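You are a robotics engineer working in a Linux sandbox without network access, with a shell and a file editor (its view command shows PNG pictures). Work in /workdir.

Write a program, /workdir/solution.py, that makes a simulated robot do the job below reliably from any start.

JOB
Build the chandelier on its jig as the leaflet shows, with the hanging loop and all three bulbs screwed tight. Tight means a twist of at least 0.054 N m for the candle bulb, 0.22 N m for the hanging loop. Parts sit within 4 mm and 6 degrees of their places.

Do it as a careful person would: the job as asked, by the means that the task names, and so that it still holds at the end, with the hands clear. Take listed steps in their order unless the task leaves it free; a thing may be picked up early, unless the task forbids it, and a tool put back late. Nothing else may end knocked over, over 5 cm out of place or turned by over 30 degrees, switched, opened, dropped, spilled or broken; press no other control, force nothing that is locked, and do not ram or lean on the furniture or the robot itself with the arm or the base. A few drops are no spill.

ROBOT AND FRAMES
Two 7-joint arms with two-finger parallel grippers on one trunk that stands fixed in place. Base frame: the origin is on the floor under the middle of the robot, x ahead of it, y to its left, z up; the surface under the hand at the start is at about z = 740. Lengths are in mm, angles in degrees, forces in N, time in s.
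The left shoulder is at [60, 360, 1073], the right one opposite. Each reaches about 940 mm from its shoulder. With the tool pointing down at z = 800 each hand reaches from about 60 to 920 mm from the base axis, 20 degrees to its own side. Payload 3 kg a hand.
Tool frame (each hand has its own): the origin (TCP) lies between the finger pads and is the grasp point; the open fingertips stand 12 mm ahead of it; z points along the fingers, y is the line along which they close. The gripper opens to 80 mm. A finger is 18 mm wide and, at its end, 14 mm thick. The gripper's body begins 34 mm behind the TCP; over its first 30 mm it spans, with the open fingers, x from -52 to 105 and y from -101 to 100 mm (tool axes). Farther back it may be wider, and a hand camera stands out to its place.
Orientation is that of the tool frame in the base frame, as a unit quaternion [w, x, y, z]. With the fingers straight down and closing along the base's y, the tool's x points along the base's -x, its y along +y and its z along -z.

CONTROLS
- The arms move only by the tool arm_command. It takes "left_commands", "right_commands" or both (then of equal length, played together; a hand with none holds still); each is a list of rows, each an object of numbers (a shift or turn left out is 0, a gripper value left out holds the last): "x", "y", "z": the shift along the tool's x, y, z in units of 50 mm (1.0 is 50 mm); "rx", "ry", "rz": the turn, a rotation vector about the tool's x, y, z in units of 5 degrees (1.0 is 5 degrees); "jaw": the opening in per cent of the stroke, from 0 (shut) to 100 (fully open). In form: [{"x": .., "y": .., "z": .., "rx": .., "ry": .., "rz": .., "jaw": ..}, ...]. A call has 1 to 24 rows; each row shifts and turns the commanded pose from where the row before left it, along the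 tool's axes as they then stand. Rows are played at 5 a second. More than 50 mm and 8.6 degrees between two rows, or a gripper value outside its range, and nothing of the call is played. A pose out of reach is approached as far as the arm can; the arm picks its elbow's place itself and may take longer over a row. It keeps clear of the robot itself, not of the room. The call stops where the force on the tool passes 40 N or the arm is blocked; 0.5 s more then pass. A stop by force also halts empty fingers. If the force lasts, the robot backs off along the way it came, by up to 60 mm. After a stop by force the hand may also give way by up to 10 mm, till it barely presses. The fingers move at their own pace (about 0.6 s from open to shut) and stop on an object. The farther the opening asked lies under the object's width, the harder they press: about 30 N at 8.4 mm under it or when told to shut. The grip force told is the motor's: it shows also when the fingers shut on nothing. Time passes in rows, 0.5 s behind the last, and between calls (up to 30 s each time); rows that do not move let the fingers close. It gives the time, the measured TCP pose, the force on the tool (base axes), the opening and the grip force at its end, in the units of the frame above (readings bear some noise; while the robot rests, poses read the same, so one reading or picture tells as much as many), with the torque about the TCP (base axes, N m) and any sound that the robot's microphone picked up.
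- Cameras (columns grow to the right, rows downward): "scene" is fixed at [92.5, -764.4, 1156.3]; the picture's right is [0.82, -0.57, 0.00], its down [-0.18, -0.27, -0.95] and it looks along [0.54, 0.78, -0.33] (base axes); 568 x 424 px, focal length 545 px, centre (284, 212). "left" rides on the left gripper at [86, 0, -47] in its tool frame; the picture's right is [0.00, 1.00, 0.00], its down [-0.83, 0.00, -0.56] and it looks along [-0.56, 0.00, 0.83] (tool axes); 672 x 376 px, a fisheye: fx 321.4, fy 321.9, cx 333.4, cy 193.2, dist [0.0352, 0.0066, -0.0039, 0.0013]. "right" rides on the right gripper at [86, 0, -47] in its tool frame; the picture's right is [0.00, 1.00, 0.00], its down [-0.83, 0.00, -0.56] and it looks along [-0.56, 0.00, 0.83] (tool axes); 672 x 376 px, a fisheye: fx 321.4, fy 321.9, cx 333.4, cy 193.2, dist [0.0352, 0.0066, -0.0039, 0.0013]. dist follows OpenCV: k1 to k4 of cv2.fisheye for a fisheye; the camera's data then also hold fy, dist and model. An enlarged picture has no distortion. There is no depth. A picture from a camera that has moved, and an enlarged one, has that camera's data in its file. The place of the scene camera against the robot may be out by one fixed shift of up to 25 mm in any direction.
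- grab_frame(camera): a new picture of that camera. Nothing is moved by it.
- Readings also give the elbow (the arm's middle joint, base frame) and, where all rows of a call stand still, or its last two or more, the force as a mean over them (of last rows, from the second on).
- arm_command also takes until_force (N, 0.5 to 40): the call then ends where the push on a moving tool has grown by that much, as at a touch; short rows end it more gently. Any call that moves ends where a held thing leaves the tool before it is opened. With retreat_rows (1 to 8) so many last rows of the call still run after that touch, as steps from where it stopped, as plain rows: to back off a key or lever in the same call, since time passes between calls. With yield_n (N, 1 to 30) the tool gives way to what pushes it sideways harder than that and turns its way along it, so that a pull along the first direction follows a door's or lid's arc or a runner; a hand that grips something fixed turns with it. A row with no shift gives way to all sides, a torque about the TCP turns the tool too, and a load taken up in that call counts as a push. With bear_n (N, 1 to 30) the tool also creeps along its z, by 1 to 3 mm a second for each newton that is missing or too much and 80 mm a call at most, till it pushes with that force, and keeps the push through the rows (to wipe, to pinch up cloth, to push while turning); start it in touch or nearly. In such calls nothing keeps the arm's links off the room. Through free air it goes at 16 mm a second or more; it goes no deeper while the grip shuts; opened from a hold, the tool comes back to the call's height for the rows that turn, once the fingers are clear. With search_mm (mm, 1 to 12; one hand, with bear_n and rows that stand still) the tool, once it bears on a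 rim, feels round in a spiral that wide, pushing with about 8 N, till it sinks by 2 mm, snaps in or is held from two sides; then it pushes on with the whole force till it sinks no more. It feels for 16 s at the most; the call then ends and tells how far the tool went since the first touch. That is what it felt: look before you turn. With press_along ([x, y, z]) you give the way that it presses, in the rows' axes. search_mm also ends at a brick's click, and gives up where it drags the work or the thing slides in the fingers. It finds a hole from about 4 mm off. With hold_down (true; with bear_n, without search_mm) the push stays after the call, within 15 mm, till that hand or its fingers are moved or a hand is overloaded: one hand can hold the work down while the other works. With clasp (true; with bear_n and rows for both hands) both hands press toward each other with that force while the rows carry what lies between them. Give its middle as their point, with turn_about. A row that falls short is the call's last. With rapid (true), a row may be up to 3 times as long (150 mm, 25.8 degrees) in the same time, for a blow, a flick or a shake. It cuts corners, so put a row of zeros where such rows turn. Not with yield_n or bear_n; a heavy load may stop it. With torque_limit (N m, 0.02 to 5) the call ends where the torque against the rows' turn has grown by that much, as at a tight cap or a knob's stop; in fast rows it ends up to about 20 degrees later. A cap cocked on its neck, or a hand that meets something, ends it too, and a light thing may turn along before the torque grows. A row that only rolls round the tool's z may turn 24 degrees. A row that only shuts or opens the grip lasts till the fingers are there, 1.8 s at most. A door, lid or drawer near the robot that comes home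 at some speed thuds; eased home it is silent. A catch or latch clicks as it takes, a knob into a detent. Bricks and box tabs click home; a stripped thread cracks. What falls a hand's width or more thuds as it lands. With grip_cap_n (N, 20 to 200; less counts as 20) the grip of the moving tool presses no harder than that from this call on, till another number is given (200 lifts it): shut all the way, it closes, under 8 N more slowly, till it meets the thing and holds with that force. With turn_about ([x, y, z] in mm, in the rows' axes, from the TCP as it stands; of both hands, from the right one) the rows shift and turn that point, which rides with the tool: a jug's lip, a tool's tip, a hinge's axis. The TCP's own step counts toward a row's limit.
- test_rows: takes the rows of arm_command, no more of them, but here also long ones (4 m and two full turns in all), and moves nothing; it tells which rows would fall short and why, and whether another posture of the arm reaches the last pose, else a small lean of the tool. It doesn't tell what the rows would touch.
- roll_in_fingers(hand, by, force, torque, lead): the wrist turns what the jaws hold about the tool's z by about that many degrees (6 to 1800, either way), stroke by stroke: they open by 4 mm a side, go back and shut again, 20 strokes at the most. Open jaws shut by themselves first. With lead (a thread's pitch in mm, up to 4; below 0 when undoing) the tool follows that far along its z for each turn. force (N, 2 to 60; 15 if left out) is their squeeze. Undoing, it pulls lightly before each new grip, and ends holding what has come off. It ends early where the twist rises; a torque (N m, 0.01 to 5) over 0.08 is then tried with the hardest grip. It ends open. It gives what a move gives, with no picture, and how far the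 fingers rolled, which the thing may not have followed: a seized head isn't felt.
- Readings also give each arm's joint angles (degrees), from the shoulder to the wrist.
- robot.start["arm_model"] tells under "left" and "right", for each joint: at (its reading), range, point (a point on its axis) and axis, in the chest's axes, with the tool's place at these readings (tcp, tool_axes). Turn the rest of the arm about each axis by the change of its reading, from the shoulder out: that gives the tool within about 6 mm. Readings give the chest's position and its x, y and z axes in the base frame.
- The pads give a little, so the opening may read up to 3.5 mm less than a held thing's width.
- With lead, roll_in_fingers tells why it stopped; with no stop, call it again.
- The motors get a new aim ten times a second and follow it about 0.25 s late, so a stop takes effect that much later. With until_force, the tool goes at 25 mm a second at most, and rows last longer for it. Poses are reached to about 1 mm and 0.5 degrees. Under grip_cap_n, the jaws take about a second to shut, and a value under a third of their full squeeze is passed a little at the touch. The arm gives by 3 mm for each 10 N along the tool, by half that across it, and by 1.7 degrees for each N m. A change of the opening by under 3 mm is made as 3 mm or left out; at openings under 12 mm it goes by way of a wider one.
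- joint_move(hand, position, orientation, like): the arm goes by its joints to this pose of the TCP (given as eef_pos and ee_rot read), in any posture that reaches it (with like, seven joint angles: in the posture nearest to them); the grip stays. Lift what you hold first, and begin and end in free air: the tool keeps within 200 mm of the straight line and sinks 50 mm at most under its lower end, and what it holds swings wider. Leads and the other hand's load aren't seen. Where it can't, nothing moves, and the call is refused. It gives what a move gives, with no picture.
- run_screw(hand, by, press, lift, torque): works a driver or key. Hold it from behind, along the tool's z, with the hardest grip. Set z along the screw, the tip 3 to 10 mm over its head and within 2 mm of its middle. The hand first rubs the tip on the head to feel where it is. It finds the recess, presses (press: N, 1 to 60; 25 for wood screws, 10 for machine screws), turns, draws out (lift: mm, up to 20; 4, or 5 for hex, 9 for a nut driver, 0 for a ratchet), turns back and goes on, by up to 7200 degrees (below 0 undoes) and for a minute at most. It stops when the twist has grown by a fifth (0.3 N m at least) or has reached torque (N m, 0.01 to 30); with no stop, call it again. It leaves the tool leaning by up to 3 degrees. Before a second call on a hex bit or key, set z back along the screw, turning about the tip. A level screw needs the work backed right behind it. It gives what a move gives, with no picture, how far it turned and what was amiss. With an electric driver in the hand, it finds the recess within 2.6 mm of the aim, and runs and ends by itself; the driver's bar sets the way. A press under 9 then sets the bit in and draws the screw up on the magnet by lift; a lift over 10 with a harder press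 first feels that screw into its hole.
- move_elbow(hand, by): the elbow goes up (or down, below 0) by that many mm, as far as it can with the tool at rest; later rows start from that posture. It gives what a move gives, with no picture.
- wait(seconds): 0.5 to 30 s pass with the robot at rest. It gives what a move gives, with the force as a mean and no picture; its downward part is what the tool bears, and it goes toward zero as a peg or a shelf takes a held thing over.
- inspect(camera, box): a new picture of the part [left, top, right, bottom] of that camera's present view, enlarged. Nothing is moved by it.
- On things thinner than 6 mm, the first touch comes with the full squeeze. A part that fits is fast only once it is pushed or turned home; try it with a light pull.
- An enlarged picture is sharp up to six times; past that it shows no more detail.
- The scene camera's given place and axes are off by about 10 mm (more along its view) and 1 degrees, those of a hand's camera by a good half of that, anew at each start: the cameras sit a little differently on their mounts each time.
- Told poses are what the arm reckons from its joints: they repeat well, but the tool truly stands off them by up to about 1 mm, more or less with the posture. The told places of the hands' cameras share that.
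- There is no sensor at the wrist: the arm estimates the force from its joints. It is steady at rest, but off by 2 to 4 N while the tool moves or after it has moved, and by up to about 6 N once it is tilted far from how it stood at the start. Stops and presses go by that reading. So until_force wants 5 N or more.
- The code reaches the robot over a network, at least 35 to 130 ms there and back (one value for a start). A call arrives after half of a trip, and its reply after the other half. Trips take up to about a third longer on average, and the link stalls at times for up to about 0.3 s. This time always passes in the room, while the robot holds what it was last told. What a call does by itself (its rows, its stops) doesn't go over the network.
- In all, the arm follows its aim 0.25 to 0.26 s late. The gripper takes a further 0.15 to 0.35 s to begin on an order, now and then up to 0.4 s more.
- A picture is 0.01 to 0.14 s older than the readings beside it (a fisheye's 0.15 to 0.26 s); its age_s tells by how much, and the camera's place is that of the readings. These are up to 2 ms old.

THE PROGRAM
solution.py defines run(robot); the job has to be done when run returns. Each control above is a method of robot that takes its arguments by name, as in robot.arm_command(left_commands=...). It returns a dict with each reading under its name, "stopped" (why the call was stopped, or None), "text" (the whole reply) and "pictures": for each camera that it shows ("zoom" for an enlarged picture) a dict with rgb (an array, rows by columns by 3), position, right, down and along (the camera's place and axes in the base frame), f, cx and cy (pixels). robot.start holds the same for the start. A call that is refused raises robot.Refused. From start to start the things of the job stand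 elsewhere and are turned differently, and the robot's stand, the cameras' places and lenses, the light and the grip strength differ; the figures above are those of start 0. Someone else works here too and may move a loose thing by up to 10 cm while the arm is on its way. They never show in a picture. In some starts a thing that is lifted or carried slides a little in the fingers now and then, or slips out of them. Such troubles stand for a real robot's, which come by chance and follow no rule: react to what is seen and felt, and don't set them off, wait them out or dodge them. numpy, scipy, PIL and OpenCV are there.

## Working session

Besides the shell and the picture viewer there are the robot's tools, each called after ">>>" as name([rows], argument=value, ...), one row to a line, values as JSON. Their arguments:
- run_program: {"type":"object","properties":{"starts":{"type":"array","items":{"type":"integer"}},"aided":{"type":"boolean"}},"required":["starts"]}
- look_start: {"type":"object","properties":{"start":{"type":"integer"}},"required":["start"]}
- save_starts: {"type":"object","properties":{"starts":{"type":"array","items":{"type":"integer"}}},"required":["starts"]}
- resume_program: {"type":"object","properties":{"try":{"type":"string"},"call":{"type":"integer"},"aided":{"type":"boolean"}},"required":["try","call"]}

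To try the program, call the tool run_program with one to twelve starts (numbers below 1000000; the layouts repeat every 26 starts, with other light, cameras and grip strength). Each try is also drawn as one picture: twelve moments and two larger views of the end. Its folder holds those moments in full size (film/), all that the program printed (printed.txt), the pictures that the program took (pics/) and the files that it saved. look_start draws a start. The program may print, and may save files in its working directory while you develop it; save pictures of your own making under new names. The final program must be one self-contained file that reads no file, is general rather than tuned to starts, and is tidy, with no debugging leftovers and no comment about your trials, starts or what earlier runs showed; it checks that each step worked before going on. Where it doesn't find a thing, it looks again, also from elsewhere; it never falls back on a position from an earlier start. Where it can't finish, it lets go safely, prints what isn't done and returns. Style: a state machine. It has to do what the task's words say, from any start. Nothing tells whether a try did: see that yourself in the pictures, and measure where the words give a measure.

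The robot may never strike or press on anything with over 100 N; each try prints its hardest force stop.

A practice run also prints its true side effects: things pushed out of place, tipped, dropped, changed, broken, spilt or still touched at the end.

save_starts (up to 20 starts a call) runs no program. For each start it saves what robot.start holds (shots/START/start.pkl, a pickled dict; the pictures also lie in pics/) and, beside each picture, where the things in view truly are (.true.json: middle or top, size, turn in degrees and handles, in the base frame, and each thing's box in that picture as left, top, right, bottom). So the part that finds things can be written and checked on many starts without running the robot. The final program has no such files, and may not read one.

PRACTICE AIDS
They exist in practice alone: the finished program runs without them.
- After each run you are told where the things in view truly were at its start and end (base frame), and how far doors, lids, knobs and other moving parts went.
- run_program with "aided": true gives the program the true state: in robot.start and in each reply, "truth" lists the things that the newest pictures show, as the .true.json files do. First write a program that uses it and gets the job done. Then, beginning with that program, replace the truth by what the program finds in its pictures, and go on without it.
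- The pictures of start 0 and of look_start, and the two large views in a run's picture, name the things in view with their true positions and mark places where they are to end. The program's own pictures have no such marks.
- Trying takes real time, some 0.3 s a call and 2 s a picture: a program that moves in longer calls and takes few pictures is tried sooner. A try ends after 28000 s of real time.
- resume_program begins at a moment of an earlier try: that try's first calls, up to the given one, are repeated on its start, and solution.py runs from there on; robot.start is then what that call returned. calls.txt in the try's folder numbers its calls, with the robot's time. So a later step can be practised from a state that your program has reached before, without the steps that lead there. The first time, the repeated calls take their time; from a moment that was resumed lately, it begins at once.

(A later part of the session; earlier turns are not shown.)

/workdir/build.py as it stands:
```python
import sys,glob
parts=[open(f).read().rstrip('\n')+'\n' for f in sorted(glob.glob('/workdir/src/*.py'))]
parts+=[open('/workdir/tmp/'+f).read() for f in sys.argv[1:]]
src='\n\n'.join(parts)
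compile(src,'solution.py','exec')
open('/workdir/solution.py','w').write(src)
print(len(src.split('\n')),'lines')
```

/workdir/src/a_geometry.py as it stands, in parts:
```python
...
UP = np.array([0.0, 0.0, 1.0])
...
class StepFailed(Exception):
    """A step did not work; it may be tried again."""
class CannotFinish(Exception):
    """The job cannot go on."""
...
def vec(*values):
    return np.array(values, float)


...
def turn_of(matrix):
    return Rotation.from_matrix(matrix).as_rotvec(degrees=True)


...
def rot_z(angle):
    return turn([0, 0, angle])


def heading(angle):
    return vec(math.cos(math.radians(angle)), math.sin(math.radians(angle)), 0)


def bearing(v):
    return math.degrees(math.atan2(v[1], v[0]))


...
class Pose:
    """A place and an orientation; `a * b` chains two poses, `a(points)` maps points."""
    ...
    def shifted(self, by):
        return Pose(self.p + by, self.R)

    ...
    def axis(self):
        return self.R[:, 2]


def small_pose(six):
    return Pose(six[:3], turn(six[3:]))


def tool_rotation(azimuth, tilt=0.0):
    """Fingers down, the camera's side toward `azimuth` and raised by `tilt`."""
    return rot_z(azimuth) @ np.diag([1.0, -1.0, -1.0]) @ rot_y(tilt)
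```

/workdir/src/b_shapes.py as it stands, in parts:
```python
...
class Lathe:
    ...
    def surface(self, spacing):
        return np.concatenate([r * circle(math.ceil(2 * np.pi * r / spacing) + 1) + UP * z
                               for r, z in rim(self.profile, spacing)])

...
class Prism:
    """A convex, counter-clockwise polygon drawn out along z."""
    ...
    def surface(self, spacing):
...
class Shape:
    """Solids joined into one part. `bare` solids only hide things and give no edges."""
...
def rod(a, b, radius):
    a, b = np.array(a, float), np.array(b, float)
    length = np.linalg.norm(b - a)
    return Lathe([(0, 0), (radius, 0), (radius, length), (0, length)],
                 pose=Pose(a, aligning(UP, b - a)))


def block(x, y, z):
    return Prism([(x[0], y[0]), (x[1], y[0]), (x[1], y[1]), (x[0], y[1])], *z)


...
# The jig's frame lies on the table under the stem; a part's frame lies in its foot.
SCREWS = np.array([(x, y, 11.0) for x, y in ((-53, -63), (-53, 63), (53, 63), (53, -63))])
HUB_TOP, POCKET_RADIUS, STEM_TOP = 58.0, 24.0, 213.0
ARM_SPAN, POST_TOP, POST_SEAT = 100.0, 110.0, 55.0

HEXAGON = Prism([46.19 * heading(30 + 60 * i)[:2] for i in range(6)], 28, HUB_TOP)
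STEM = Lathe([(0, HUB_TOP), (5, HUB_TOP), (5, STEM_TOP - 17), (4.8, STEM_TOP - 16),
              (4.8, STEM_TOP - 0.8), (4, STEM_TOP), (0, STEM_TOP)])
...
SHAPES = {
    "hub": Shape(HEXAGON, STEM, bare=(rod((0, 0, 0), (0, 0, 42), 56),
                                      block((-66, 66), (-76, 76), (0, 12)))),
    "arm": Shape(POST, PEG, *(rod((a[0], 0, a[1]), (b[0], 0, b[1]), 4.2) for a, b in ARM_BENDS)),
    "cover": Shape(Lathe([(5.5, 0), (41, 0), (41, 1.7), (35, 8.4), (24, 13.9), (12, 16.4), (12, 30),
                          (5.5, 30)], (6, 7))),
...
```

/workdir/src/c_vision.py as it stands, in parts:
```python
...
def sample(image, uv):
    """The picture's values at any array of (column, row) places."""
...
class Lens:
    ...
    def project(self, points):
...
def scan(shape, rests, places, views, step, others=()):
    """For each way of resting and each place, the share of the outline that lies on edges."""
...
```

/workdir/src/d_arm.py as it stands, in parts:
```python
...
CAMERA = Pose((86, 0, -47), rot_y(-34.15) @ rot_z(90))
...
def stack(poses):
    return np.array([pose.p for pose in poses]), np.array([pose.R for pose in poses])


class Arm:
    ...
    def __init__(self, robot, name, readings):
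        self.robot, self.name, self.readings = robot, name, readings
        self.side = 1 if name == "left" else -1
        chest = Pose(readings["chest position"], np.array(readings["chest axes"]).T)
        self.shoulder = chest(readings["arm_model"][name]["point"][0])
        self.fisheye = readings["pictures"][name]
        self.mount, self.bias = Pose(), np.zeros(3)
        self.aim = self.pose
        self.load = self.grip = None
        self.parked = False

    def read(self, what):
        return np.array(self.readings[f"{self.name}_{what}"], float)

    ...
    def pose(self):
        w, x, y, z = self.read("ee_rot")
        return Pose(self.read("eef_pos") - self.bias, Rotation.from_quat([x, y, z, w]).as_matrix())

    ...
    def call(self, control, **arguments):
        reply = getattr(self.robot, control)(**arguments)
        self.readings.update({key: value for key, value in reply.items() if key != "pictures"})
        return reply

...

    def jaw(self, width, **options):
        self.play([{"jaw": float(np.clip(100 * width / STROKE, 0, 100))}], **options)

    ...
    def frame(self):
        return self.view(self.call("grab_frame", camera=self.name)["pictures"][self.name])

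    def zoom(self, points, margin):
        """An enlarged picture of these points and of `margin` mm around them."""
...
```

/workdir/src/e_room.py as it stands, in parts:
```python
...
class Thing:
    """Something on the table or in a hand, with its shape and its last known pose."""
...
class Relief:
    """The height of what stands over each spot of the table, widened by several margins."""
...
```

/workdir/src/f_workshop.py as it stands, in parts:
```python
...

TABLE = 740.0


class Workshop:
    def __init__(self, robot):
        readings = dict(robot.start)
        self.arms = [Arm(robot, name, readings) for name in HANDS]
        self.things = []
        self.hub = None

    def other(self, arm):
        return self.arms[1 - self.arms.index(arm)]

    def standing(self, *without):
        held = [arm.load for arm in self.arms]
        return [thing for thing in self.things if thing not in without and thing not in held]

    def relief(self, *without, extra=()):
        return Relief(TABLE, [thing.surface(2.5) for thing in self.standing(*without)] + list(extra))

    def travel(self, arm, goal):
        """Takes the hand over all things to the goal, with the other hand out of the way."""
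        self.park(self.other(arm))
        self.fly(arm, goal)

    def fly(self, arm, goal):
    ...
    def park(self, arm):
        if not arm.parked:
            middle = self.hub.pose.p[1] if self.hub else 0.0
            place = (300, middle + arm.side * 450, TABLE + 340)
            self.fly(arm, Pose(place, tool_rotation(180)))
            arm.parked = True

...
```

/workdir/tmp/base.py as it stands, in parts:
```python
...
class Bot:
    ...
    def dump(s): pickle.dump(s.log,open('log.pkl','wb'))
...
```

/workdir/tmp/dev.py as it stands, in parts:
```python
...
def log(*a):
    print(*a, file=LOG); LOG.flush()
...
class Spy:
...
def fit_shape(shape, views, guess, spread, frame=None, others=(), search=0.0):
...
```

```bash
cd /workdir && python3 - <<'E'
p='/workdir/src/b_shapes.py'; s=open(p).read()
s=s.replace('''SCREWS = np.array([(x, y, 11.0) for x, y in ((-53, -63), (-53, 63), (53, 63), (53, -63))])
''','')
s=s.replace('''    "hub": Shape(HEXAGON, STEM, bare=(rod((0, 0, 0), (0, 0, 42), 56),
                                      block((-66, 66), (-76, 76), (0, 12)))),
''','''    "jig": Shape(PLATE, HEXAGON, STEM, bare=(NEST,)),
    "hub": Shape(HEXAGON, STEM, bare=(PLATE, NEST)),
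''')
s=s.replace('''HEXAGON = Prism(''','''PLATE, NEST = block((-64, 64), (-74, 74), (0, 12)), rod((0, 0, 0), (0, 0, 40), 50)
HEXAGON = Prism(''')
open(p,'w').write(s)
p='/workdir/src/f_workshop.py'; s=open(p).read()
s=s.replace('''        self.hub = None
''','''        self.hub = None
        self.floor = TABLE + UNSEEN_HEIGHT
''')
s=s.replace("TABLE = 740.0\n","TABLE = 740.0\nUNSEEN_HEIGHT = 275.0\n")
s=s.replace("return Relief(TABLE, [thing.surface(2.5) for thing in self.standing(*without)] + list(extra))","return Relief(self.floor, [*(thing.surface(2.5) for thing in self.standing(*without)), *extra])")
s=s.replace('''            middle = self.hub.pose.p[1] if self.hub else 0.0
            place = (300, middle + arm.side * 450, TABLE + 340)
            self.fly(arm, Pose(place, tool_rotation(180)))
''','''            aside = self.hub.pose.p[1] + 450 * arm.side if self.hub else 300 * arm.side
            self.fly(arm, Pose((300, aside, TABLE + 340), tool_rotation(180)))
''')
open(p,'w').write(s)
E
cat > src/g_survey.py <<'E'
# ---------------------------------------------------------------------------------------------
# Finding the jig and calibrating the cameras on it
# ---------------------------------------------------------------------------------------------

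HUB_MARKS = np.array([(*corner, HUB_TOP) for corner in HEXAGON.polygon] + [(0, 0, STEM_TOP)])
CALIBRATION_STANCES = ((50, 15), (0, -8), (0, 22), (-50, 5), (-90, 30), (-140, 15), (-180, 34))
LOOKOUTS = ((380, -30), (260, -30), (380, -280), (380, 60))


def grid(xs, ys, step):
    lines = np.arange(*xs, step), np.arange(*ys, step), [TABLE]
    return np.stack(np.meshgrid(*lines), -1).reshape(-1, 3)


def looking_at(point, height, azimuth, tilt):
    """The tool pose, `height` over the table, whose camera looks straight at the point."""
    camera = Pose(R=tool_rotation(azimuth, tilt)) * CAMERA
    distance = (point[2] - TABLE - height - camera.p[2]) / camera.axis[2]
    return Pose(point - distance * camera.axis - camera.p, tool_rotation(azimuth, tilt))


def best_match(shape, rests, places, views, step, spread, others=()):
    scores = scan(shape, rests, places, views, step, others)
    rest, place = np.unravel_index(scores.argmax(), scores.shape)
    guess = rests[rest].shifted(places[place])
    return fit_shape(shape, views, guess, spread, others=others, search=step)


def find_jig(shop):
    arm = shop.arms[1]
    rests = [Pose(R=rot_z(yaw)) for yaw in range(-88, 90, 8)]
    places = grid((330, 850), (-330, 330), 6)
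    for lookout in (None, *LOOKOUTS):
        if lookout:
            shop.travel(arm, Pose((*lookout, TABLE + 350), tool_rotation(180)))
        fit = best_match(SHAPES["jig"], rests, places, [arm.frame()], 6, [6, 6, 6, 1, 1, 5])
        if fit.score > 0.6:
            shop.hub = Thing("hub", fit.pose)
            shop.things = [shop.hub]
            return
    raise CannotFinish("the jig was not found")


def adjust(views, mount, hub, shape, spread, search):
    """The camera's mount and the hub's pose that agree best with all the views."""
    marks = []
    for view in views:
        view.pose = view.told * mount
        fit = fit_shape(shape, [view], hub, spread, search=search)
        if fit.score > 0.45:
            marks.append((view, view.project(fit.pose(HUB_MARKS))))
    if len(marks) < 4:
        raise StepFailed("too few good views of the jig")

    def gaps(change):
        moved = hub * small_pose(change[6:])
        found = [turn_of(moved.R)[:2]]
        for view, seen in marks:
            view.pose = view.told * mount * small_pose(change[:6])
            found.append((view.project(moved(HUB_MARKS)) - seen).ravel() * 300 / view.f)
        return np.concatenate(found)

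    change = least_squares(gaps, np.zeros(12), loss="soft_l1", f_scale=0.3).x
    return mount * small_pose(change[:6]), hub * small_pose(change[6:])


def facing_pockets(hub, views):
    """The hub's pose, turned so that its x points along a pocket."""
    def brightness(pose):
        pockets = pose([POCKET_RADIUS * heading(a) + HUB_TOP * UP for a in (0, 120, 240)])
        return sum(float(sample(view.rgb, view.project(pockets)).sum()) for view in views)

    return min((hub * Pose(R=rot_z(yaw)) for yaw in (0, 60)), key=brightness)


def calibrate(shop, arm):
    """Finds how the camera sits on the hand, and how far the arm's readings are off."""
    hub, views = shop.hub.pose, []
    for azimuth, tilt in CALIBRATION_STANCES:
        stance = looking_at(hub((0, 0, 110)), 320, 180 + arm.side * azimuth, tilt)
        if np.isfinite(arm.strain([stance])[0]):
            shop.travel(arm, stance)
            arm.settle()
            views.append(arm.zoom(hub(HUB_MARKS), 45))
    mount, hub = adjust(views, arm.mount, hub, SHAPES["jig"], [12, 12, 12, 2, 2, 2], 30)
    for _ in range(2):
        mount, hub = adjust(views, mount, hub, SHAPES["hub"], [2, 2, 2, 0.5, 0.5, 0.5], 0)
    hub = facing_pockets(hub, views)
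    first = not shop.other(arm).calibrated
    if first:
        shop.hub.pose = Pose((*hub.p[:2], TABLE), rot_z(bearing(hub.R[:, 0])))
    arm.mount, arm.calibrated = mount, True
    arm.bias = arm.bias + hub.p - shop.hub.pose.p
    arm.aim = arm.pose


def overview(shop, arm):
    """Pictures of this arm's half of the table."""
    views = []
    for ahead, aside in ((-130, 0), (130, 0), (130, 220), (130, 440), (-130, 440), (-130, 220)):
        point = shop.hub.pose.p + vec(ahead, arm.side * aside, 0)
        stances = [looking_at(point, 330, 180, tilt) for tilt in (24, 16, 8, 0, -8)]
        for stance, strain in zip(stances, arm.strain(stances)):
            if strain < 2:
                shop.travel(arm, stance)
                arm.settle()
                views.append(arm.frame())
                break
    return views
E
python3 - <<'E'
p='/workdir/src/d_arm.py'; s=open(p).read()
s=s.replace("        self.parked = False\n","        self.parked = self.calibrated = False\n")
s=s.replace('''    def jaw(self''','''    def settle(self, seconds=0.5):
        self.call("wait", seconds=seconds)

    def jaw(self''')
open(p,'w').write(s)
E
cat > tmp/x5.py <<'E'
def run(robot):
    try:
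        s=Workshop(Spy(robot)); find_jig(s); log('jig',s.hub.pose.p); out={}
        for a in s.arms[::-1]:
            calibrate(s,a); log('CAL',a.name,a.mount.p,turn_of(a.mount.R).round(2).tolist(),a.bias,s.hub.pose.p,turn_of(s.hub.pose.R))
            V=overview(s,a); out[a.name]=[v.n for v in V]
            a.jaw(30); a.settle(); out[a.name+'f']=a.zoom(a.pose([(0,0,0)]),35).n; a.jaw(80)
        out['hub']=(s.hub.pose.p,s.hub.pose.R); pickle.dump(out,open('survey.pkl','wb')); log('done',s.arms[0].readings['time'])
    except Exception: log(traceback.format_exc()); print('EXC')
E
python3 build.py dev.py x5.py; grep -n "CALL\|wait" tmp/dev.py | head -3; sed -n 1,12p runs/019_start0/calls_dev.txt | cut -c1-250
```

```text
1158 lines
1 1.7 arm_command {'right_commands': 1} p [ 490.4 -185.2 1128.1] F [0. 0. 0.] M [0.0, 0.01, 0.0] w 28.8 0.0 None | right joints allow a turn about the tool's z of: [100.0, -240.0] 1.0s
2 test_rows {'left_commands': 19} every row is in reach 0.2s
3 6.5 arm_command {'left_commands': 20} p [ 300.6  500.5 1079.7] F [ 0.4 -1.  -1.5] M [0.22, 0.06, 0.02] w 79.9 0.1 None | left joints allow a turn about the tool's z of: [230.0, -200.0] 3.8s
4 test_rows {'right_commands': 15} every row is in reach 0.4s
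5 10.5 arm_command {'right_commands': 16} p [407.3  72.5 804. ] F [0.5 0.8 0.8] M [-0.09, 0.03, -0.03] w 28.8 0.1 None | right joints allow a turn about the tool's z of: [170.0, -240.0] 4.3s
6 inspect {'camera': 'right', 'box': [286, 193, 412, 362]}  1.1s
7 11.7 arm_command {'right_commands': 1} p [406.8  71.6 794.2] F [0.  0.1 0.7] M [-0.02, -0.13, -0.04] w 28.8 0.1 None | right joints allow a turn about the tool's z of: [170.0, -240.0] 1.1s
8 13.9 arm_command {'right_commands': 8, 'until_force': 8} p [407.   71.  755.5] F [-1.8 -1.3  0.2] M [0.2, -0.21, 0.05] w 28.8 0.0 None | right joints allow a turn about the tool's z of: [170.0, -240.0] 1.7s
9 15.2 arm_command {'right_commands': 1} p [406.9  71.1 755.4] F [-1.8 -1.2  0.2] M [0.19, -0.22, 0.04] w 9.7 29.7 None | right joints allow a turn about the tool's z of: [170.0, -240.0] 1.1s
10 16.4 arm_command {'right_commands': 3} p [407.1  71.1 790.4] F [ 1.2  0.8 -1. ] M [-0.08, 0.03, 0.07] w 9.7 30.0 None | right joints allow a turn about the tool's z of: [170.0, -240.0] 1.6s
11 inspect {'camera': 'right', 'box': [290, 304, 415, 376]}  1.1s
12 17.9 arm_command {'left_commands': 1} p [ 300.3  500.3 1080. ] F [-1.7 -0.4 -0.1] M [0.13, -0.2, -0.01] w 50.0 0.1 None | left joints allow a turn about the tool's z of: [230.0, -200.0] 2.3s
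```

>>> run_program(starts=[0,1,3,5,7,10,13,15,16,20,21,22])

```text
start 0: the program ran to its end; ended at 165 s after 120 calls; force stops 0; side effects: none; picture: runs/021_start0/film.png
truly, at the start (base frame, mm): chandelier arm middle [617.0, 260.0, 803.0], turned -180.0 degrees; brass cup middle [712.0, 140.0, 747.0], turned 62.0 degrees; candle sleeve middle [559.0, 208.0, 765.0], turned 173.0 degrees; glass shade middle [758.0, 26.0, 795.0], turned 4.0 degrees; chandelier arm middle [617.0, 330.0, 803.0], turned -180.0 degrees; brass cup middle [594.0, 505.0, 747.0], turned -76.0 degrees; candle sleeve middle [411.0, -19.0, 765.0], turned 6.0 degrees; glass shade middle [484.0, -97.0, 795.0], turned -119.0 degrees; chandelier arm middle [617.0, 400.0, 803.0], turned -180.0 degrees; brass cup middle [416.0, 482.0, 747.0], turned 149.0 degrees; candle sleeve middle [477.0, 330.0, 765.0], turned 36.0 degrees; glass shade middle [450.0, -208.0, 795.0], turned 84.0 degrees; hub cover middle [676.0, -363.0, 755.0], turned -179.0 degrees; stem column middle [374.0, -183.0, 777.0], turned -20.0 degrees; brass collar middle [614.0, -80.0, 752.0], turned 87.0 degrees; candle bulb middle [419.0, 96.0, 756.0], turned -26.0 degrees
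truly, at the end (base frame, mm): chandelier arm middle [617.0, 260.0, 803.0], turned -180.0 degrees; brass cup middle [712.0, 140.0, 747.0], turned 62.0 degrees; candle sleeve middle [559.0, 208.0, 765.0], turned 173.0 degrees; glass shade middle [758.0, 26.0, 795.0], turned 4.0 degrees; chandelier arm middle [617.0, 330.0, 803.0], turned -180.0 degrees; brass cup middle [594.0, 505.0, 747.0], turned -76.0 degrees; candle sleeve middle [411.0, -19.0, 765.0], turned 6.0 degrees; glass shade middle [484.0, -97.0, 795.0], turned -119.0 degrees; chandelier arm middle [617.0, 400.0, 803.0], turned -180.0 degrees; brass cup middle [416.0, 482.0, 747.0], turned 149.0 degrees; candle sleeve middle [477.0, 330.0, 765.0], turned 36.0 degrees; glass shade middle [450.0, -208.0, 795.0], turned 84.0 degrees; hub cover middle [676.0, -363.0, 755.0], turned -179.0 degrees; stem column middle [374.0, -183.0, 777.0], turned -20.0 degrees; brass collar middle [614.0, -80.0, 752.0], turned 87.0 degrees; candle bulb middle [419.0, 96.0, 756.0], turned -26.0 degrees

start 1: the program ran to its end; ended at 161 s after 119 calls; force stops 0; side effects: none; picture: runs/021_start1/film.png
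truly, at the start (base frame, mm): chandelier arm middle [567.0, 110.0, 803.0], turned -180.0 degrees; brass cup middle [369.0, 11.0, 747.0], turned 30.0 degrees; candle sleeve middle [332.0, 201.0, 765.0], turned 12.0 degrees; glass shade middle [688.0, -592.0, 795.0], turned -78.0 degrees; chandelier arm middle [567.0, 180.0, 803.0], turned -180.0 degrees; brass cup middle [610.0, 33.0, 747.0], turned -95.0 degrees; candle sleeve middle [402.0, 103.0, 765.0], turned 18.0 degrees; glass shade middle [655.0, -374.0, 795.0], turned 56.0 degrees; chandelier arm middle [567.0, 250.0, 803.0], turned -180.0 degrees; brass cup middle [425.0, 187.0, 747.0], turned -9.0 degrees; candle sleeve middle [604.0, 333.0, 765.0], turned 63.0 degrees; glass shade middle [418.0, -501.0, 795.0], turned 67.0 degrees; hub cover middle [645.0, -218.0, 755.0], turned 4.0 degrees; stem column middle [425.0, -256.0, 777.0], turned -31.0 degrees; brass collar middle [562.0, -235.0, 752.0], turned 166.0 degrees; candle bulb middle [483.0, 9.0, 757.0], turned 46.0 degrees
truly, at the end (base frame, mm): chandelier arm middle [567.0, 110.0, 803.0], turned -180.0 degrees; brass cup middle [369.0, 11.0, 747.0], turned 30.0 degrees; candle sleeve middle [332.0, 201.0, 765.0], turned 12.0 degrees; glass shade middle [688.0, -592.0, 795.0], turned -78.0 degrees; chandelier arm middle [567.0, 180.0, 803.0], turned -180.0 degrees; brass cup middle [610.0, 33.0, 747.0], turned -95.0 degrees; candle sleeve middle [402.0, 103.0, 765.0], turned 18.0 degrees; glass shade middle [655.0, -374.0, 795.0], turned 56.0 degrees; chandelier arm middle [567.0, 250.0, 803.0], turned -180.0 degrees; brass cup middle [425.0, 187.0, 747.0], turned -9.0 degrees; candle sleeve middle [604.0, 333.0, 765.0], turned 63.0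 degrees; glass shade middle [418.0, -501.0, 795.0], turned 67.0 degrees; hub cover middle [645.0, -218.0, 755.0], turned 4.0 degrees; stem column middle [425.0, -256.0, 777.0], turned -31.0 degrees; brass collar middle [562.0, -235.0, 752.0], turned 166.0 degrees; candle bulb middle [483.0, 9.0, 757.0], turned 46.0 degrees

start 3: the program ran to its end; ended at 154 s after 112 calls; force stops 0; side effects: none; picture: runs/021_start3/film.png
truly, at the start (base frame, mm): chandelier arm middle [717.0, 260.0, 803.0], turned -180.0 degrees; brass cup middle [514.0, 90.0, 747.0], turned 129.0 degrees; candle sleeve middle [818.0, 198.0, 765.0], turned 73.0 degrees; glass shade middle [518.0, -53.0, 795.0], turned 162.0 degrees; chandelier arm middle [717.0, 330.0, 803.0], turned -180.0 degrees; brass cup middle [579.0, 233.0, 747.0], turned 6.0 degrees; candle sleeve middle [546.0, 453.0, 765.0], turned -112.0 degrees; glass shade middle [540.0, -363.0, 795.0], turned 60.0 degrees; chandelier arm middle [717.0, 400.0, 803.0], turned -180.0 degrees; brass cup middle [644.0, 518.0, 747.0], turned 86.0 degrees; candle sleeve middle [735.0, 156.0, 765.0], turned -180.0 degrees; glass shade middle [902.0, -288.0, 795.0], turned 93.0 degrees; hub cover middle [639.0, -72.0, 755.0], turned -80.0 degrees; stem column middle [830.0, -421.0, 777.0], turned -174.0 degrees; brass collar middle [620.0, -418.0, 752.0], turned -70.0 degrees; candle bulb middle [557.0, -182.0, 757.0], turned 34.0 degrees
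truly, at the end (base frame, mm): chandelier arm middle [717.0, 260.0, 803.0], turned -180.0 degrees; brass cup middle [514.0, 90.0, 747.0], turned 129.0 degrees; candle sleeve middle [818.0, 198.0, 765.0], turned 73.0 degrees; glass shade middle [518.0, -53.0, 795.0], turned 162.0 degrees; chandelier arm middle [717.0, 330.0, 803.0], turned -180.0 degrees; brass cup middle [579.0, 233.0, 747.0], turned 6.0 degrees; candle sleeve middle [546.0, 453.0, 765.0], turned -112.0 degrees; glass shade middle [540.0, -363.0, 795.0], turned 60.0 degrees; chandelier arm middle [717.0, 400.0, 803.0], turned -180.0 degrees; brass cup middle [644.0, 518.0, 747.0], turned 86.0 degrees; candle sleeve middle [735.0, 156.0, 765.0], turned -180.0 degrees; glass shade middle [902.0, -288.0, 795.0], turned 93.0 degrees; hub cover middle [639.0, -72.0, 755.0], turned -80.0 degrees; stem column middle [830.0, -421.0, 777.0], turned -174.0 degrees; brass collar middle [620.0, -418.0, 752.0], turned -70.0 degrees; candle bulb middle [557.0, -182.0, 757.0], turned 34.0 degrees

start 5: the program ran to its end; ended at 136 s after 104 calls; force stops 0; side effects: none; picture: runs/021_start5/film.png
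truly, at the start (base frame, mm): chandelier arm middle [717.0, 210.0, 803.0], turned -180.0 degrees; brass cup middle [689.0, 130.0, 747.0], turned 119.0 degrees; candle sleeve middle [460.0, 242.0, 765.0], turned 174.0 degrees; glass shade middle [775.0, -457.0, 795.0], turned 132.0 degrees; chandelier arm middle [717.0, 280.0, 803.0], turned -180.0 degrees; brass cup middle [503.0, 64.0, 747.0], turned 76.0 degrees; candle sleeve middle [835.0, 78.0, 765.0], turned -85.0 degrees; glass shade middle [810.0, -109.0, 795.0], turned 11.0 degrees; chandelier arm middle [717.0, 350.0, 803.0], turned -180.0 degrees; brass cup middle [552.0, 381.0, 747.0], turned -41.0 degrees; candle sleeve middle [847.0, 396.0, 765.0], turned 93.0 degrees; glass shade middle [801.0, -267.0, 795.0], turned -5.0 degrees; hub cover middle [579.0, -178.0, 755.0], turned -125.0 degrees; stem column middle [516.0, -71.0, 777.0], turned 138.0 degrees; brass collar middle [743.0, -144.0, 752.0], turned 171.0 degrees; candle bulb middle [863.0, -290.0, 757.0], turned 153.0 degrees
truly, at the end (base frame, mm): chandelier arm middle [717.0, 210.0, 803.0], turned -180.0 degrees; brass cup middle [689.0, 130.0, 747.0], turned 119.0 degrees; candle sleeve middle [460.0, 242.0, 765.0], turned 174.0 degrees; glass shade middle [775.0, -457.0, 795.0], turned 132.0 degrees; chandelier arm middle [717.0, 280.0, 803.0], turned -180.0 degrees; brass cup middle [503.0, 64.0, 747.0], turned 76.0 degrees; candle sleeve middle [835.0, 78.0, 765.0], turned -85.0 degrees; glass shade middle [810.0, -109.0, 795.0], turned 11.0 degrees; chandelier arm middle [717.0, 350.0, 803.0], turned -180.0 degrees; brass cup middle [552.0, 381.0, 747.0], turned -41.0 degrees; candle sleeve middle [847.0, 396.0, 765.0],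 turned 93.0 degrees; glass shade middle [801.0, -267.0, 795.0], turned -5.0 degrees; hub cover middle [579.0, -178.0, 755.0], turned -125.0 degrees; stem column middle [516.0, -71.0, 777.0], turned 138.0 degrees; brass collar middle [743.0, -144.0, 752.0], turned 171.0 degrees; candle bulb middle [863.0, -290.0, 757.0], turned 153.0 degrees

start 7: the program ran to its end; ended at 159 s after 119 calls; force stops 0; side effects: none; picture: runs/021_start7/film.png
truly, at the start (base frame, mm): chandelier arm middle [567.0, 110.0, 803.0], turned -180.0 degrees; brass cup middle [412.0, 121.0, 747.0], turned -29.0 degrees; candle sleeve middle [343.0, -155.0, 765.0], turned -18.0 degrees; glass shade middle [512.0, -239.0, 795.0], turned -44.0 degrees; chandelier arm middle [567.0, 180.0, 803.0], turned -180.0 degrees; brass cup middle [633.0, -86.0, 747.0], turned -163.0 degrees; candle sleeve middle [634.0, -14.0, 765.0], turned -162.0 degrees; glass shade middle [710.0, -371.0, 795.0], turned 96.0 degrees; chandelier arm middle [567.0, 250.0, 803.0], turned -180.0 degrees; brass cup middle [406.0, 270.0, 747.0], turned -19.0 degrees; candle sleeve middle [380.0, 47.0, 765.0], turned 23.0 degrees; glass shade middle [539.0, -563.0, 795.0], turned -38.0 degrees; hub cover middle [402.0, -289.0, 755.0], turned 31.0 degrees; stem column middle [401.0, -192.0, 777.0], turned 34.0 degrees; brass collar middle [662.0, -299.0, 752.0], turned -94.0 degrees; candle bulb middle [743.0, -473.0, 757.0], turned 21.0 degrees
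truly, at the end (base frame, mm): chandelier arm middle [567.0, 110.0, 803.0], turned -180.0 degrees; brass cup middle [412.0, 121.0, 747.0], turned -29.0 degrees; candle sleeve middle [343.0, -155.0, 765.0], turned -18.0 degrees; glass shade middle [512.0, -239.0, 795.0], turned -44.0 degrees; chandelier arm middle [567.0, 180.0, 803.0], turned -180.0 degrees; brass cup middle [633.0, -86.0, 747.0], turned -163.0 degrees; candle sleeve middle [634.0, -14.0, 765.0], turned -162.0 degrees; glass shade middle [710.0, -371.0, 795.0], turned 96.0 degrees; chandelier arm middle [567.0, 250.0, 803.0], turned -180.0 degrees; brass cup middle [406.0, 270.0, 747.0], turned -19.0 degrees; candle sleeve middle [380.0, 47.0, 765.0], turned 23.0 degrees; glass shade middle [539.0, -563.0, 795.0], turned -38.0 degrees; hub cover middle [402.0, -289.0, 755.0], turned 31.0 degrees; stem column middle [401.0, -192.0, 777.0], turned 34.0 degrees; brass collar middle [662.0, -299.0, 752.0], turned -94.0 degrees; candle bulb middle [743.0, -473.0, 757.0], turned 21.0 degrees

start 10: the program ran to its end; ended at 26 s after 15 calls; force stops 0; side effects: none; picture: runs/021_start10/film.png
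truly, at the start (base frame, mm): chandelier arm middle [767.0, 310.0, 803.0], turned -180.0 degrees; brass cup middle [555.0, 45.0, 747.0], turned -118.0 degrees; candle sleeve middle [507.0, 252.0, 765.0], turned 84.0 degrees; glass shade middle [811.0, -108.0, 795.0], turned -159.0 degrees; chandelier arm middle [767.0, 380.0, 803.0], turned -180.0 degrees; brass cup middle [599.0, 373.0, 747.0], turned -106.0 degrees; candle sleeve middle [542.0, 201.0, 765.0], turned 26.0 degrees; glass shade middle [899.0, 82.0, 795.0], turned 12.0 degrees; chandelier arm middle [767.0, 450.0, 803.0], turned -180.0 degrees; brass cup middle [649.0, 248.0, 747.0], turned 137.0 degrees; candle sleeve middle [737.0, 231.0, 765.0], turned -6.0 degrees; glass shade middle [650.0, -230.0, 795.0], turned -47.0 degrees; hub cover middle [570.0, -80.0, 755.0], turned 63.0 degrees; stem column middle [812.0, -4.0, 777.0], turned -134.0 degrees; brass collar middle [545.0, -208.0, 752.0], turned -126.0 degrees; candle bulb middle [906.0, 162.0, 757.0], turned 115.0 degrees
truly, at the end (base frame, mm): chandelier arm middle [767.0, 310.0, 803.0], turned -180.0 degrees; brass cup middle [555.0, 45.0, 747.0], turned -118.0 degrees; candle sleeve middle [507.0, 252.0, 765.0], turned 84.0 degrees; glass shade middle [811.0, -108.0, 795.0], turned -159.0 degrees; chandelier arm middle [767.0, 380.0, 803.0], turned -180.0 degrees; brass cup middle [599.0, 373.0, 747.0], turned -106.0 degrees; candle sleeve middle [542.0, 201.0, 765.0], turned 26.0 degrees; glass shade middle [899.0, 82.0, 795.0], turned 12.0 degrees; chandelier arm middle [767.0, 450.0, 803.0], turned -180.0 degrees; brass cup middle [649.0, 248.0, 747.0], turned 137.0 degrees; candle sleeve middle [737.0, 231.0, 765.0],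 turned -6.0 degrees; glass shade middle [650.0, -230.0, 795.0], turned -47.0 degrees; hub cover middle [570.0, -80.0, 755.0], turned 63.0 degrees; stem column middle [812.0, -4.0, 777.0], turned -134.0 degrees; brass collar middle [545.0, -208.0, 752.0], turned -126.0 degrees; candle bulb middle [906.0, 162.0, 757.0], turned 115.0 degrees
EXC

start 13: the program ran to its end; ended at 153 s after 119 calls; force stops 0; side effects: none; picture: runs/021_start13/film.png
truly, at the start (base frame, mm): chandelier arm middle [567.0, 210.0, 803.0], turned -180.0 degrees; brass cup middle [600.0, 93.0, 747.0], turned -42.0 degrees; candle sleeve middle [471.0, 308.0, 765.0], turned -77.0 degrees; glass shade middle [711.0, -62.0, 795.0], turned 168.0 degrees; chandelier arm middle [567.0, 280.0, 803.0], turned -180.0 degrees; brass cup middle [335.0, -39.0, 747.0], turned -94.0 degrees; candle sleeve middle [415.0, 260.0, 765.0], turned -139.0 degrees; glass shade middle [805.0, -348.0, 795.0], turned 55.0 degrees; chandelier arm middle [567.0, 350.0, 803.0], turned -180.0 degrees; brass cup middle [443.0, 446.0, 747.0], turned -134.0 degrees; candle sleeve middle [428.0, 370.0, 765.0], turned -6.0 degrees; glass shade middle [561.0, -451.0, 795.0], turned -18.0 degrees; hub cover middle [403.0, -249.0, 755.0], turned -159.0 degrees; stem column middle [404.0, -429.0, 777.0], turned -7.0 degrees; brass collar middle [425.0, -359.0, 752.0], turned 46.0 degrees; candle bulb middle [425.0, 43.0, 757.0], turned -137.0 degrees
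truly, at the end (base frame, mm): chandelier arm middle [567.0, 210.0, 803.0], turned -180.0 degrees; brass cup middle [600.0, 93.0, 747.0], turned -42.0 degrees; candle sleeve middle [471.0, 308.0, 765.0], turned -77.0 degrees; glass shade middle [711.0, -62.0, 795.0], turned 168.0 degrees; chandelier arm middle [567.0, 280.0, 803.0], turned -180.0 degrees; brass cup middle [335.0, -39.0, 747.0], turned -94.0 degrees; candle sleeve middle [415.0, 260.0, 765.0], turned -139.0 degrees; glass shade middle [805.0, -348.0, 795.0], turned 55.0 degrees; chandelier arm middle [567.0, 350.0, 803.0], turned -180.0 degrees; brass cup middle [443.0, 446.0, 747.0], turned -134.0 degrees; candle sleeve middle [428.0, 370.0, 765.0], turned -6.0 degrees; glass shade middle [561.0, -451.0, 795.0], turned -18.0 degrees; hub cover middle [403.0, -249.0, 755.0], turned -159.0 degrees; stem column middle [404.0, -429.0, 777.0], turned -7.0 degrees; brass collar middle [425.0, -359.0, 752.0], turned 46.0 degrees; candle bulb middle [425.0, 43.0, 757.0], turned -137.0 degrees

start 15: the program ran to its end; ended at 151 s after 112 calls; force stops 0; side effects: none; picture: runs/021_start15/film.png
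truly, at the start (base frame, mm): chandelier arm middle [717.0, 160.0, 803.0], turned -180.0 degrees; brass cup middle [602.0, 245.0, 747.0], turned -100.0 degrees; candle sleeve middle [772.0, -65.0, 765.0], turned -9.0 degrees; glass shade middle [770.0, -138.0, 795.0], turned -39.0 degrees; chandelier arm middle [717.0, 230.0, 803.0], turned -180.0 degrees; brass cup middle [507.0, 260.0, 747.0], turned 126.0 degrees; candle sleeve middle [611.0, 319.0, 765.0], turned -136.0 degrees; glass shade middle [867.0, -138.0, 795.0], turned 100.0 degrees; chandelier arm middle [717.0, 300.0, 803.0], turned -180.0 degrees; brass cup middle [815.0, 43.0, 747.0], turned 79.0 degrees; candle sleeve middle [687.0, 76.0, 765.0], turned 23.0 degrees; glass shade middle [771.0, -284.0, 795.0], turned -131.0 degrees; hub cover middle [587.0, -334.0, 755.0], turned -18.0 degrees; stem column middle [819.0, -457.0, 777.0], turned 126.0 degrees; brass collar middle [478.0, -317.0, 752.0], turned 76.0 degrees; candle bulb middle [532.0, -96.0, 757.0], turned 1.0 degrees
truly, at the end (base frame, mm): chandelier arm middle [717.0, 160.0, 803.0], turned -180.0 degrees; brass cup middle [602.0, 245.0, 747.0], turned -100.0 degrees; candle sleeve middle [772.0, -65.0, 765.0], turned -9.0 degrees; glass shade middle [770.0, -138.0, 795.0], turned -39.0 degrees; chandelier arm middle [717.0, 230.0, 803.0], turned -180.0 degrees; brass cup middle [507.0, 260.0, 747.0], turned 126.0 degrees; candle sleeve middle [611.0, 319.0, 765.0], turned -136.0 degrees; glass shade middle [867.0, -138.0, 795.0], turned 100.0 degrees; chandelier arm middle [717.0, 300.0, 803.0], turned -180.0 degrees; brass cup middle [815.0, 43.0, 747.0], turned 79.0 degrees; candle sleeve middle [687.0, 76.0, 765.0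], turned 23.0 degrees; glass shade middle [771.0, -284.0, 795.0], turned -131.0 degrees; hub cover middle [587.0, -334.0, 755.0], turned -18.0 degrees; stem column middle [819.0, -457.0, 777.0], turned 126.0 degrees; brass collar middle [478.0, -317.0, 752.0], turned 76.0 degrees; candle bulb middle [532.0, -96.0, 757.0], turned 1.0 degrees

start 16: the program ran to its end; ended at 145 s after 112 calls; force stops 0; side effects: none; picture: runs/021_start16/film.png
truly, at the start (base frame, mm): chandelier arm middle [717.0, 160.0, 803.0], turned -180.0 degrees; brass cup middle [521.0, -81.0, 747.0], turned 34.0 degrees; candle sleeve middle [575.0, 8.0, 765.0], turned -94.0 degrees; glass shade middle [897.0, -49.0, 795.0], turned -61.0 degrees; chandelier arm middle [717.0, 230.0, 803.0], turned -180.0 degrees; brass cup middle [796.0, -24.0, 747.0], turned -19.0 degrees; candle sleeve middle [487.0, -191.0, 765.0], turned 76.0 degrees; glass shade middle [797.0, -113.0, 795.0], turned -26.0 degrees; chandelier arm middle [717.0, 300.0, 803.0], turned -180.0 degrees; brass cup middle [578.0, 320.0, 747.0], turned 19.0 degrees; candle sleeve middle [609.0, 115.0, 765.0], turned 155.0 degrees; glass shade middle [622.0, -510.0, 795.0], turned 135.0 degrees; hub cover middle [521.0, -304.0, 755.0], turned 128.0 degrees; stem column middle [594.0, -393.0, 777.0], turned -15.0 degrees; brass collar middle [809.0, -543.0, 752.0], turned -73.0 degrees; candle bulb middle [861.0, -384.0, 757.0], turned 163.0 degrees
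truly, at the end (base frame, mm): chandelier arm middle [717.0, 160.0, 803.0], turned -180.0 degrees; brass cup middle [521.0, -81.0, 747.0], turned 34.0 degrees; candle sleeve middle [575.0, 8.0, 765.0], turned -94.0 degrees; glass shade middle [897.0, -49.0, 795.0], turned -61.0 degrees; chandelier arm middle [717.0, 230.0, 803.0], turned -180.0 degrees; brass cup middle [796.0, -24.0, 747.0], turned -19.0 degrees; candle sleeve middle [487.0, -191.0, 765.0], turned 76.0 degrees; glass shade middle [797.0, -113.0, 795.0], turned -26.0 degrees; chandelier arm middle [717.0, 300.0, 803.0], turned -180.0 degrees; brass cup middle [578.0, 320.0, 747.0], turned 19.0 degrees; candle sleeve middle [609.0, 115.0, 765.0], turned 155.0 degrees; glass shade middle [622.0, -510.0, 795.0], turned 135.0 degrees; hub cover middle [521.0, -304.0, 755.0], turned 128.0 degrees; stem column middle [594.0, -393.0, 777.0], turned -15.0 degrees; brass collar middle [809.0, -543.0, 752.0], turned -73.0 degrees; candle bulb middle [861.0, -384.0, 757.0], turned 163.0 degrees

start 20: the program ran to its end; ended at 157 s after 120 calls; force stops 0; side effects: none; picture: runs/021_start20/film.png
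truly, at the start (base frame, mm): chandelier arm middle [617.0, 210.0, 803.0], turned -180.0 degrees; brass cup middle [402.0, -48.0, 747.0], turned -117.0 degrees; candle sleeve middle [466.0, 317.0, 765.0], turned 106.0 degrees; glass shade middle [678.0, 109.0, 795.0], turned 152.0 degrees; chandelier arm middle [617.0, 280.0, 803.0], turned -180.0 degrees; brass cup middle [387.0, 135.0, 747.0], turned 178.0 degrees; candle sleeve middle [467.0, 232.0, 765.0], turned 107.0 degrees; glass shade middle [699.0, -240.0, 795.0], turned -138.0 degrees; chandelier arm middle [617.0, 350.0, 803.0], turned -180.0 degrees; brass cup middle [400.0, 353.0, 747.0], turned -172.0 degrees; candle sleeve middle [465.0, 120.0, 765.0], turned -108.0 degrees; glass shade middle [669.0, -478.0, 795.0], turned 14.0 degrees; hub cover middle [451.0, -267.0, 755.0], turned -62.0 degrees; stem column middle [885.0, -241.0, 777.0], turned 21.0 degrees; brass collar middle [586.0, -131.0, 752.0], turned 173.0 degrees; candle bulb middle [413.0, -137.0, 757.0], turned 154.0 degrees
truly, at the end (base frame, mm): chandelier arm middle [617.0, 210.0, 803.0], turned -180.0 degrees; brass cup middle [402.0, -48.0, 747.0], turned -117.0 degrees; candle sleeve middle [466.0, 317.0, 765.0], turned 106.0 degrees; glass shade middle [678.0, 109.0, 795.0], turned 152.0 degrees; chandelier arm middle [617.0, 280.0, 803.0], turned -180.0 degrees; brass cup middle [387.0, 135.0, 747.0], turned 178.0 degrees; candle sleeve middle [467.0, 232.0, 765.0], turned 107.0 degrees; glass shade middle [699.0, -240.0, 795.0], turned -138.0 degrees; chandelier arm middle [617.0, 350.0, 803.0], turned -180.0 degrees; brass cup middle [400.0, 353.0, 747.0], turned -172.0 degrees; candle sleeve middle [465.0, 120.0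, 765.0], turned -108.0 degrees; glass shade middle [669.0, -478.0, 795.0], turned 14.0 degrees; hub cover middle [451.0, -267.0, 755.0], turned -62.0 degrees; stem column middle [885.0, -241.0, 777.0], turned 21.0 degrees; brass collar middle [586.0, -131.0, 752.0], turned 173.0 degrees; candle bulb middle [413.0, -137.0, 757.0], turned 154.0 degrees

start 21: the program ran to its end; ended at 158 s after 119 calls; force stops 0; side effects: none; picture: runs/021_start21/film.png
truly, at the start (base frame, mm): chandelier arm middle [517.0, 60.0, 803.0], turned -180.0 degrees; brass cup middle [335.0, 286.0, 747.0], turned 180.0 degrees; candle sleeve middle [345.0, -19.0, 765.0], turned 98.0 degrees; glass shade middle [566.0, -436.0, 795.0], turned 14.0 degrees; chandelier arm middle [517.0, 130.0, 803.0], turned -180.0 degrees; brass cup middle [537.0, -24.0, 747.0], turned 173.0 degrees; candle sleeve middle [288.0, -68.0, 765.0], turned 146.0 degrees; glass shade middle [290.0, -318.0, 795.0], turned 117.0 degrees; chandelier arm middle [517.0, 200.0, 803.0], turned -180.0 degrees; brass cup middle [266.0, 110.0, 747.0], turned 140.0 degrees; candle sleeve middle [469.0, -12.0, 765.0], turned 179.0 degrees; glass shade middle [393.0, -372.0, 795.0], turned -70.0 degrees; hub cover middle [320.0, -190.0, 755.0], turned -43.0 degrees; stem column middle [754.0, -217.0, 777.0], turned 146.0 degrees; brass collar middle [393.0, -462.0, 752.0], turned 144.0 degrees; candle bulb middle [599.0, -301.0, 757.0], turned -14.0 degrees
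truly, at the end (base frame, mm): chandelier arm middle [517.0, 60.0, 803.0], turned -180.0 degrees; brass cup middle [335.0, 286.0, 747.0], turned 180.0 degrees; candle sleeve middle [345.0, -19.0, 765.0], turned 98.0 degrees; glass shade middle [566.0, -436.0, 795.0], turned 14.0 degrees; chandelier arm middle [517.0, 130.0, 803.0], turned -180.0 degrees; brass cup middle [537.0, -24.0, 747.0], turned 173.0 degrees; candle sleeve middle [288.0, -68.0, 765.0], turned 146.0 degrees; glass shade middle [290.0, -318.0, 795.0], turned 117.0 degrees; chandelier arm middle [517.0, 200.0, 803.0], turned -180.0 degrees; brass cup middle [266.0, 110.0, 747.0], turned 140.0 degrees; candle sleeve middle [469.0, -12.0, 765.0], turned 179.0 degrees; glass shade middle [393.0, -372.0, 795.0], turned -70.0 degrees; hub cover middle [320.0, -190.0, 755.0], turned -43.0 degrees; stem column middle [754.0, -217.0, 777.0], turned 146.0 degrees; brass collar middle [393.0, -462.0, 752.0], turned 144.0 degrees; candle bulb middle [599.0, -301.0, 757.0], turned -14.0 degrees

start 22: the program ran to its end; ended at 153 s after 116 calls; force stops 0; side effects: none; picture: runs/021_start22/film.png
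truly, at the start (base frame, mm): chandelier arm middle [617.0, 310.0, 803.0], turned -180.0 degrees; brass cup middle [478.0, 250.0, 747.0], turned -133.0 degrees; candle sleeve middle [605.0, 235.0, 765.0], turned -29.0 degrees; glass shade middle [406.0, -307.0, 795.0], turned -91.0 degrees; chandelier arm middle [617.0, 380.0, 803.0], turned -180.0 degrees; brass cup middle [482.0, 413.0, 747.0], turned -78.0 degrees; candle sleeve middle [454.0, 50.0, 765.0], turned 16.0 degrees; glass shade middle [738.0, -112.0, 795.0], turned -96.0 degrees; chandelier arm middle [617.0, 450.0, 803.0], turned -180.0 degrees; brass cup middle [465.0, 520.0, 747.0], turned -95.0 degrees; candle sleeve middle [715.0, 199.0, 765.0], turned -37.0 degrees; glass shade middle [704.0, 68.0, 795.0], turned 75.0 degrees; hub cover middle [854.0, -123.0, 755.0], turned 115.0 degrees; stem column middle [640.0, -1.0, 777.0], turned 40.0 degrees; brass collar middle [376.0, -7.0, 752.0], turned 96.0 degrees; candle bulb middle [457.0, -16.0, 757.0], turned 27.0 degrees
truly, at the end (base frame, mm): chandelier arm middle [617.0, 310.0, 803.0], turned -180.0 degrees; brass cup middle [478.0, 250.0, 747.0], turned -133.0 degrees; candle sleeve middle [605.0, 235.0, 765.0], turned -29.0 degrees; glass shade middle [406.0, -307.0, 795.0], turned -91.0 degrees; chandelier arm middle [617.0, 380.0, 803.0], turned -180.0 degrees; brass cup middle [482.0, 413.0, 747.0], turned -78.0 degrees; candle sleeve middle [454.0, 50.0, 765.0], turned 16.0 degrees; glass shade middle [738.0, -112.0, 795.0], turned -96.0 degrees; chandelier arm middle [617.0, 450.0, 803.0], turned -180.0 degrees; brass cup middle [465.0, 520.0, 747.0], turned -95.0 degrees; candle sleeve middle [715.0, 199.0, 765.0], turned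 -37.0 degrees; glass shade middle [704.0, 68.0, 795.0], turned 75.0 degrees; hub cover middle [854.0, -123.0, 755.0], turned 115.0 degrees; stem column middle [640.0, -1.0, 777.0], turned 40.0 degrees; brass collar middle [376.0, -7.0, 752.0], turned 96.0 degrees; candle bulb middle [457.0, -16.0, 757.0], turned 27.0 degrees
```

```bash
cd /workdir; for s in 0 1 3 5 7 13 15 16 20 21 22; do echo -n "$s "; grep CAL runs/021_start$s/dev.txt | cut -c5- | tr '\n' ' '; echo; done; tail -8 runs/021_start10/dev.txt; tail -4 runs/021_start10/calls_dev.txt | cut -c1-400; grep -h "test_rows" runs/021_*/calls_dev.txt | grep -v "every row" | cut -c1-260 | head
```

```text
0 right [-8.   0.5 -3.8] [0.48, -0.22, -0.71] [ 0.   0.  -1.4] [559.5  49.8 740. ] [0.  0.  0.1] left [1.  2.9 4.4] [-0.18, -0.61, 0.0] [-2.   0.6 -0.5] [559.5  49.8 740. ] [0.  0.  0.1] 
1 right [-3.2  5.8  9.9] [-0.32, 0.1, -0.22] [ 0.   0.  -1.7] [ 510.5 -100.   740. ] [0. 0. 0.] left [-0.3 -8.1 -0.2] [0.03, -0.12, -0.04] [ 0.4 -0.3  0.1] [ 510.5 -100.   740. ] [0. 0. 0.] 
3 right [ 1.9 -3.1 -8.6] [0.1, 0.02, 0.49] [ 0.   0.  -0.8] [659.5  52.2 740. ] [0.  0.  0.1] left [ 0.7  3.5 14.4] [-0.12, -0.53, 0.45] [ 1.5 -1.6 -0.1] [659.5  52.2 740. ] [0.  0.  0.1] 
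5 right [-8.7 -3.   9.5] [0.43, 0.24, 0.33] [ 0.   0.  -1.9] [660.3   0.3 740. ] [ 0.   0.  -0.1] left [  0.7   0.5 -11. ] [0.35, 0.36, 0.42] [-0.1 -0.3 -1. ] [660.3   0.3 740. ] [ 0.   0.  -0.1] 
7 right [ 2.4 -4.  -2.5] [-0.09, 0.15, -0.53] [ 0.   0.  -1.3] [ 510.  -100.1  740. ] [0.  0.  0.1] left [-2.1 -2.1  7.3] [-0.34, -0.3, -0.55] [-0.3  1.1  0.1] [ 510.  -100.1  740. ] [0.  0.  0.1] 
13 right [ 2.2 -0.6  6.5] [-0.25, -0.46, -0.09] [ 0.   0.  -2.1] [509.3  -0.5 740. ] [ 0.   0.  -0.1] left [ 0.9 -0.1 10.4] [0.39, 0.78, 0.33] [0.8 0.4 0.5] [509.3  -0.5 740. ] [ 0.   0.  -0.1] 
15 right [ 0.6 -4.3  9.4] [-0.47, -0.24, 0.3] [ 0.   0.  -1.1] [659.1 -49.4 740. ] [0.  0.  0.1] left [ 1.4 -2.2  6.4] [-0.97, 0.35, 0.42] [ 1.4  0.1 -0.4] [659.1 -49.4 740. ] [0.  0.  0.1] 
16 right [-1.1 -2.7  7.7] [-0.44, 0.49, 0.52] [ 0.   0.  -1.9] [660.3 -50.5 740. ] [0. 0. 0.] left [-1.3  2.   5.8] [0.04, -0.21, 0.36] [0.1 0.5 0.8] [660.3 -50.5 740. ] [0. 0. 0.] 
20 right [5.2 0.6 7. ] [-0.45, 0.84, -0.63] [ 0.   0.  -3.4] [561.1   1.5 740. ] [0.  0.  0.4] left [ 1.9  0.1 -6.8] [-0.71, 0.32, -0.17] [-0.7 -2.2  0.1] [561.1   1.5 740. ] [0.  0.  0.4] 
21 right [5.1 4.4 1.3] [-0.49, 0.06, -0.27] [ 0.   0.  -1.3] [ 459.1 -150.1  740. ] [0.  0.  0.1] left [-5.  -2.1 -2.8] [0.19, -0.35, -0.44] [-0.4  1.4 -0.3] [ 459.1 -150.1  740. ] [0.  0.  0.1] 
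22 right [ 6.5 -4.4  2.4] [-0.37, 0.37, -0.49] [ 0.   0.  -0.9] [561.3 101.5 740. ] [0.  0.  0.3] left [ 4.6 -5.2 10.6] [0.01, 0.14, 0.17] [-2.1 -1.5  0. ] [561.3 101.5 740. ] [0.  0.  0.3] 
    ~~~~~~~~~^^^^^
  File "solution.py", line 942, in calibrate
    mount, hub = adjust(views, arm.mount, hub, SHAPES["jig"], [12, 12, 12, 2, 2, 2], 30)
                 ~~~~~~^^^^^^^^^^^^^^^^^^^^^^^^^^^^^^^^^^^^^^^^^^^^^^^^^^^^^^^^^^^^^^^^^
  File "solution.py", line 910, in adjust
    raise StepFailed("too few good views of the jig")
<run_path>.StepFailed: too few good views of the jig

12 test_rows {'right_commands': 22} every row is in reach 0.1s
13 24.4 arm_command {'right_commands': 23} p [ 671.2   95.1 1059.6] F [ 1.  -2.2 -0.6] M [0.1, 0.05, 0.2] w 79.9 0.1 None | right joints allow a turn about the tool's z of: [240.0, -100.0] 2.1s
14 25.5 wait {'seconds': 0.5} p [ 671.2   95.2 1059.5] F [ 0.9 -2.2 -0.6] M [0.1, 0.03, 0.18] w 79.9 0.0 None |  0.8s
15 inspect {'camera': 'right', 'box': [248, 112, 417, 271]}  1.0s
```

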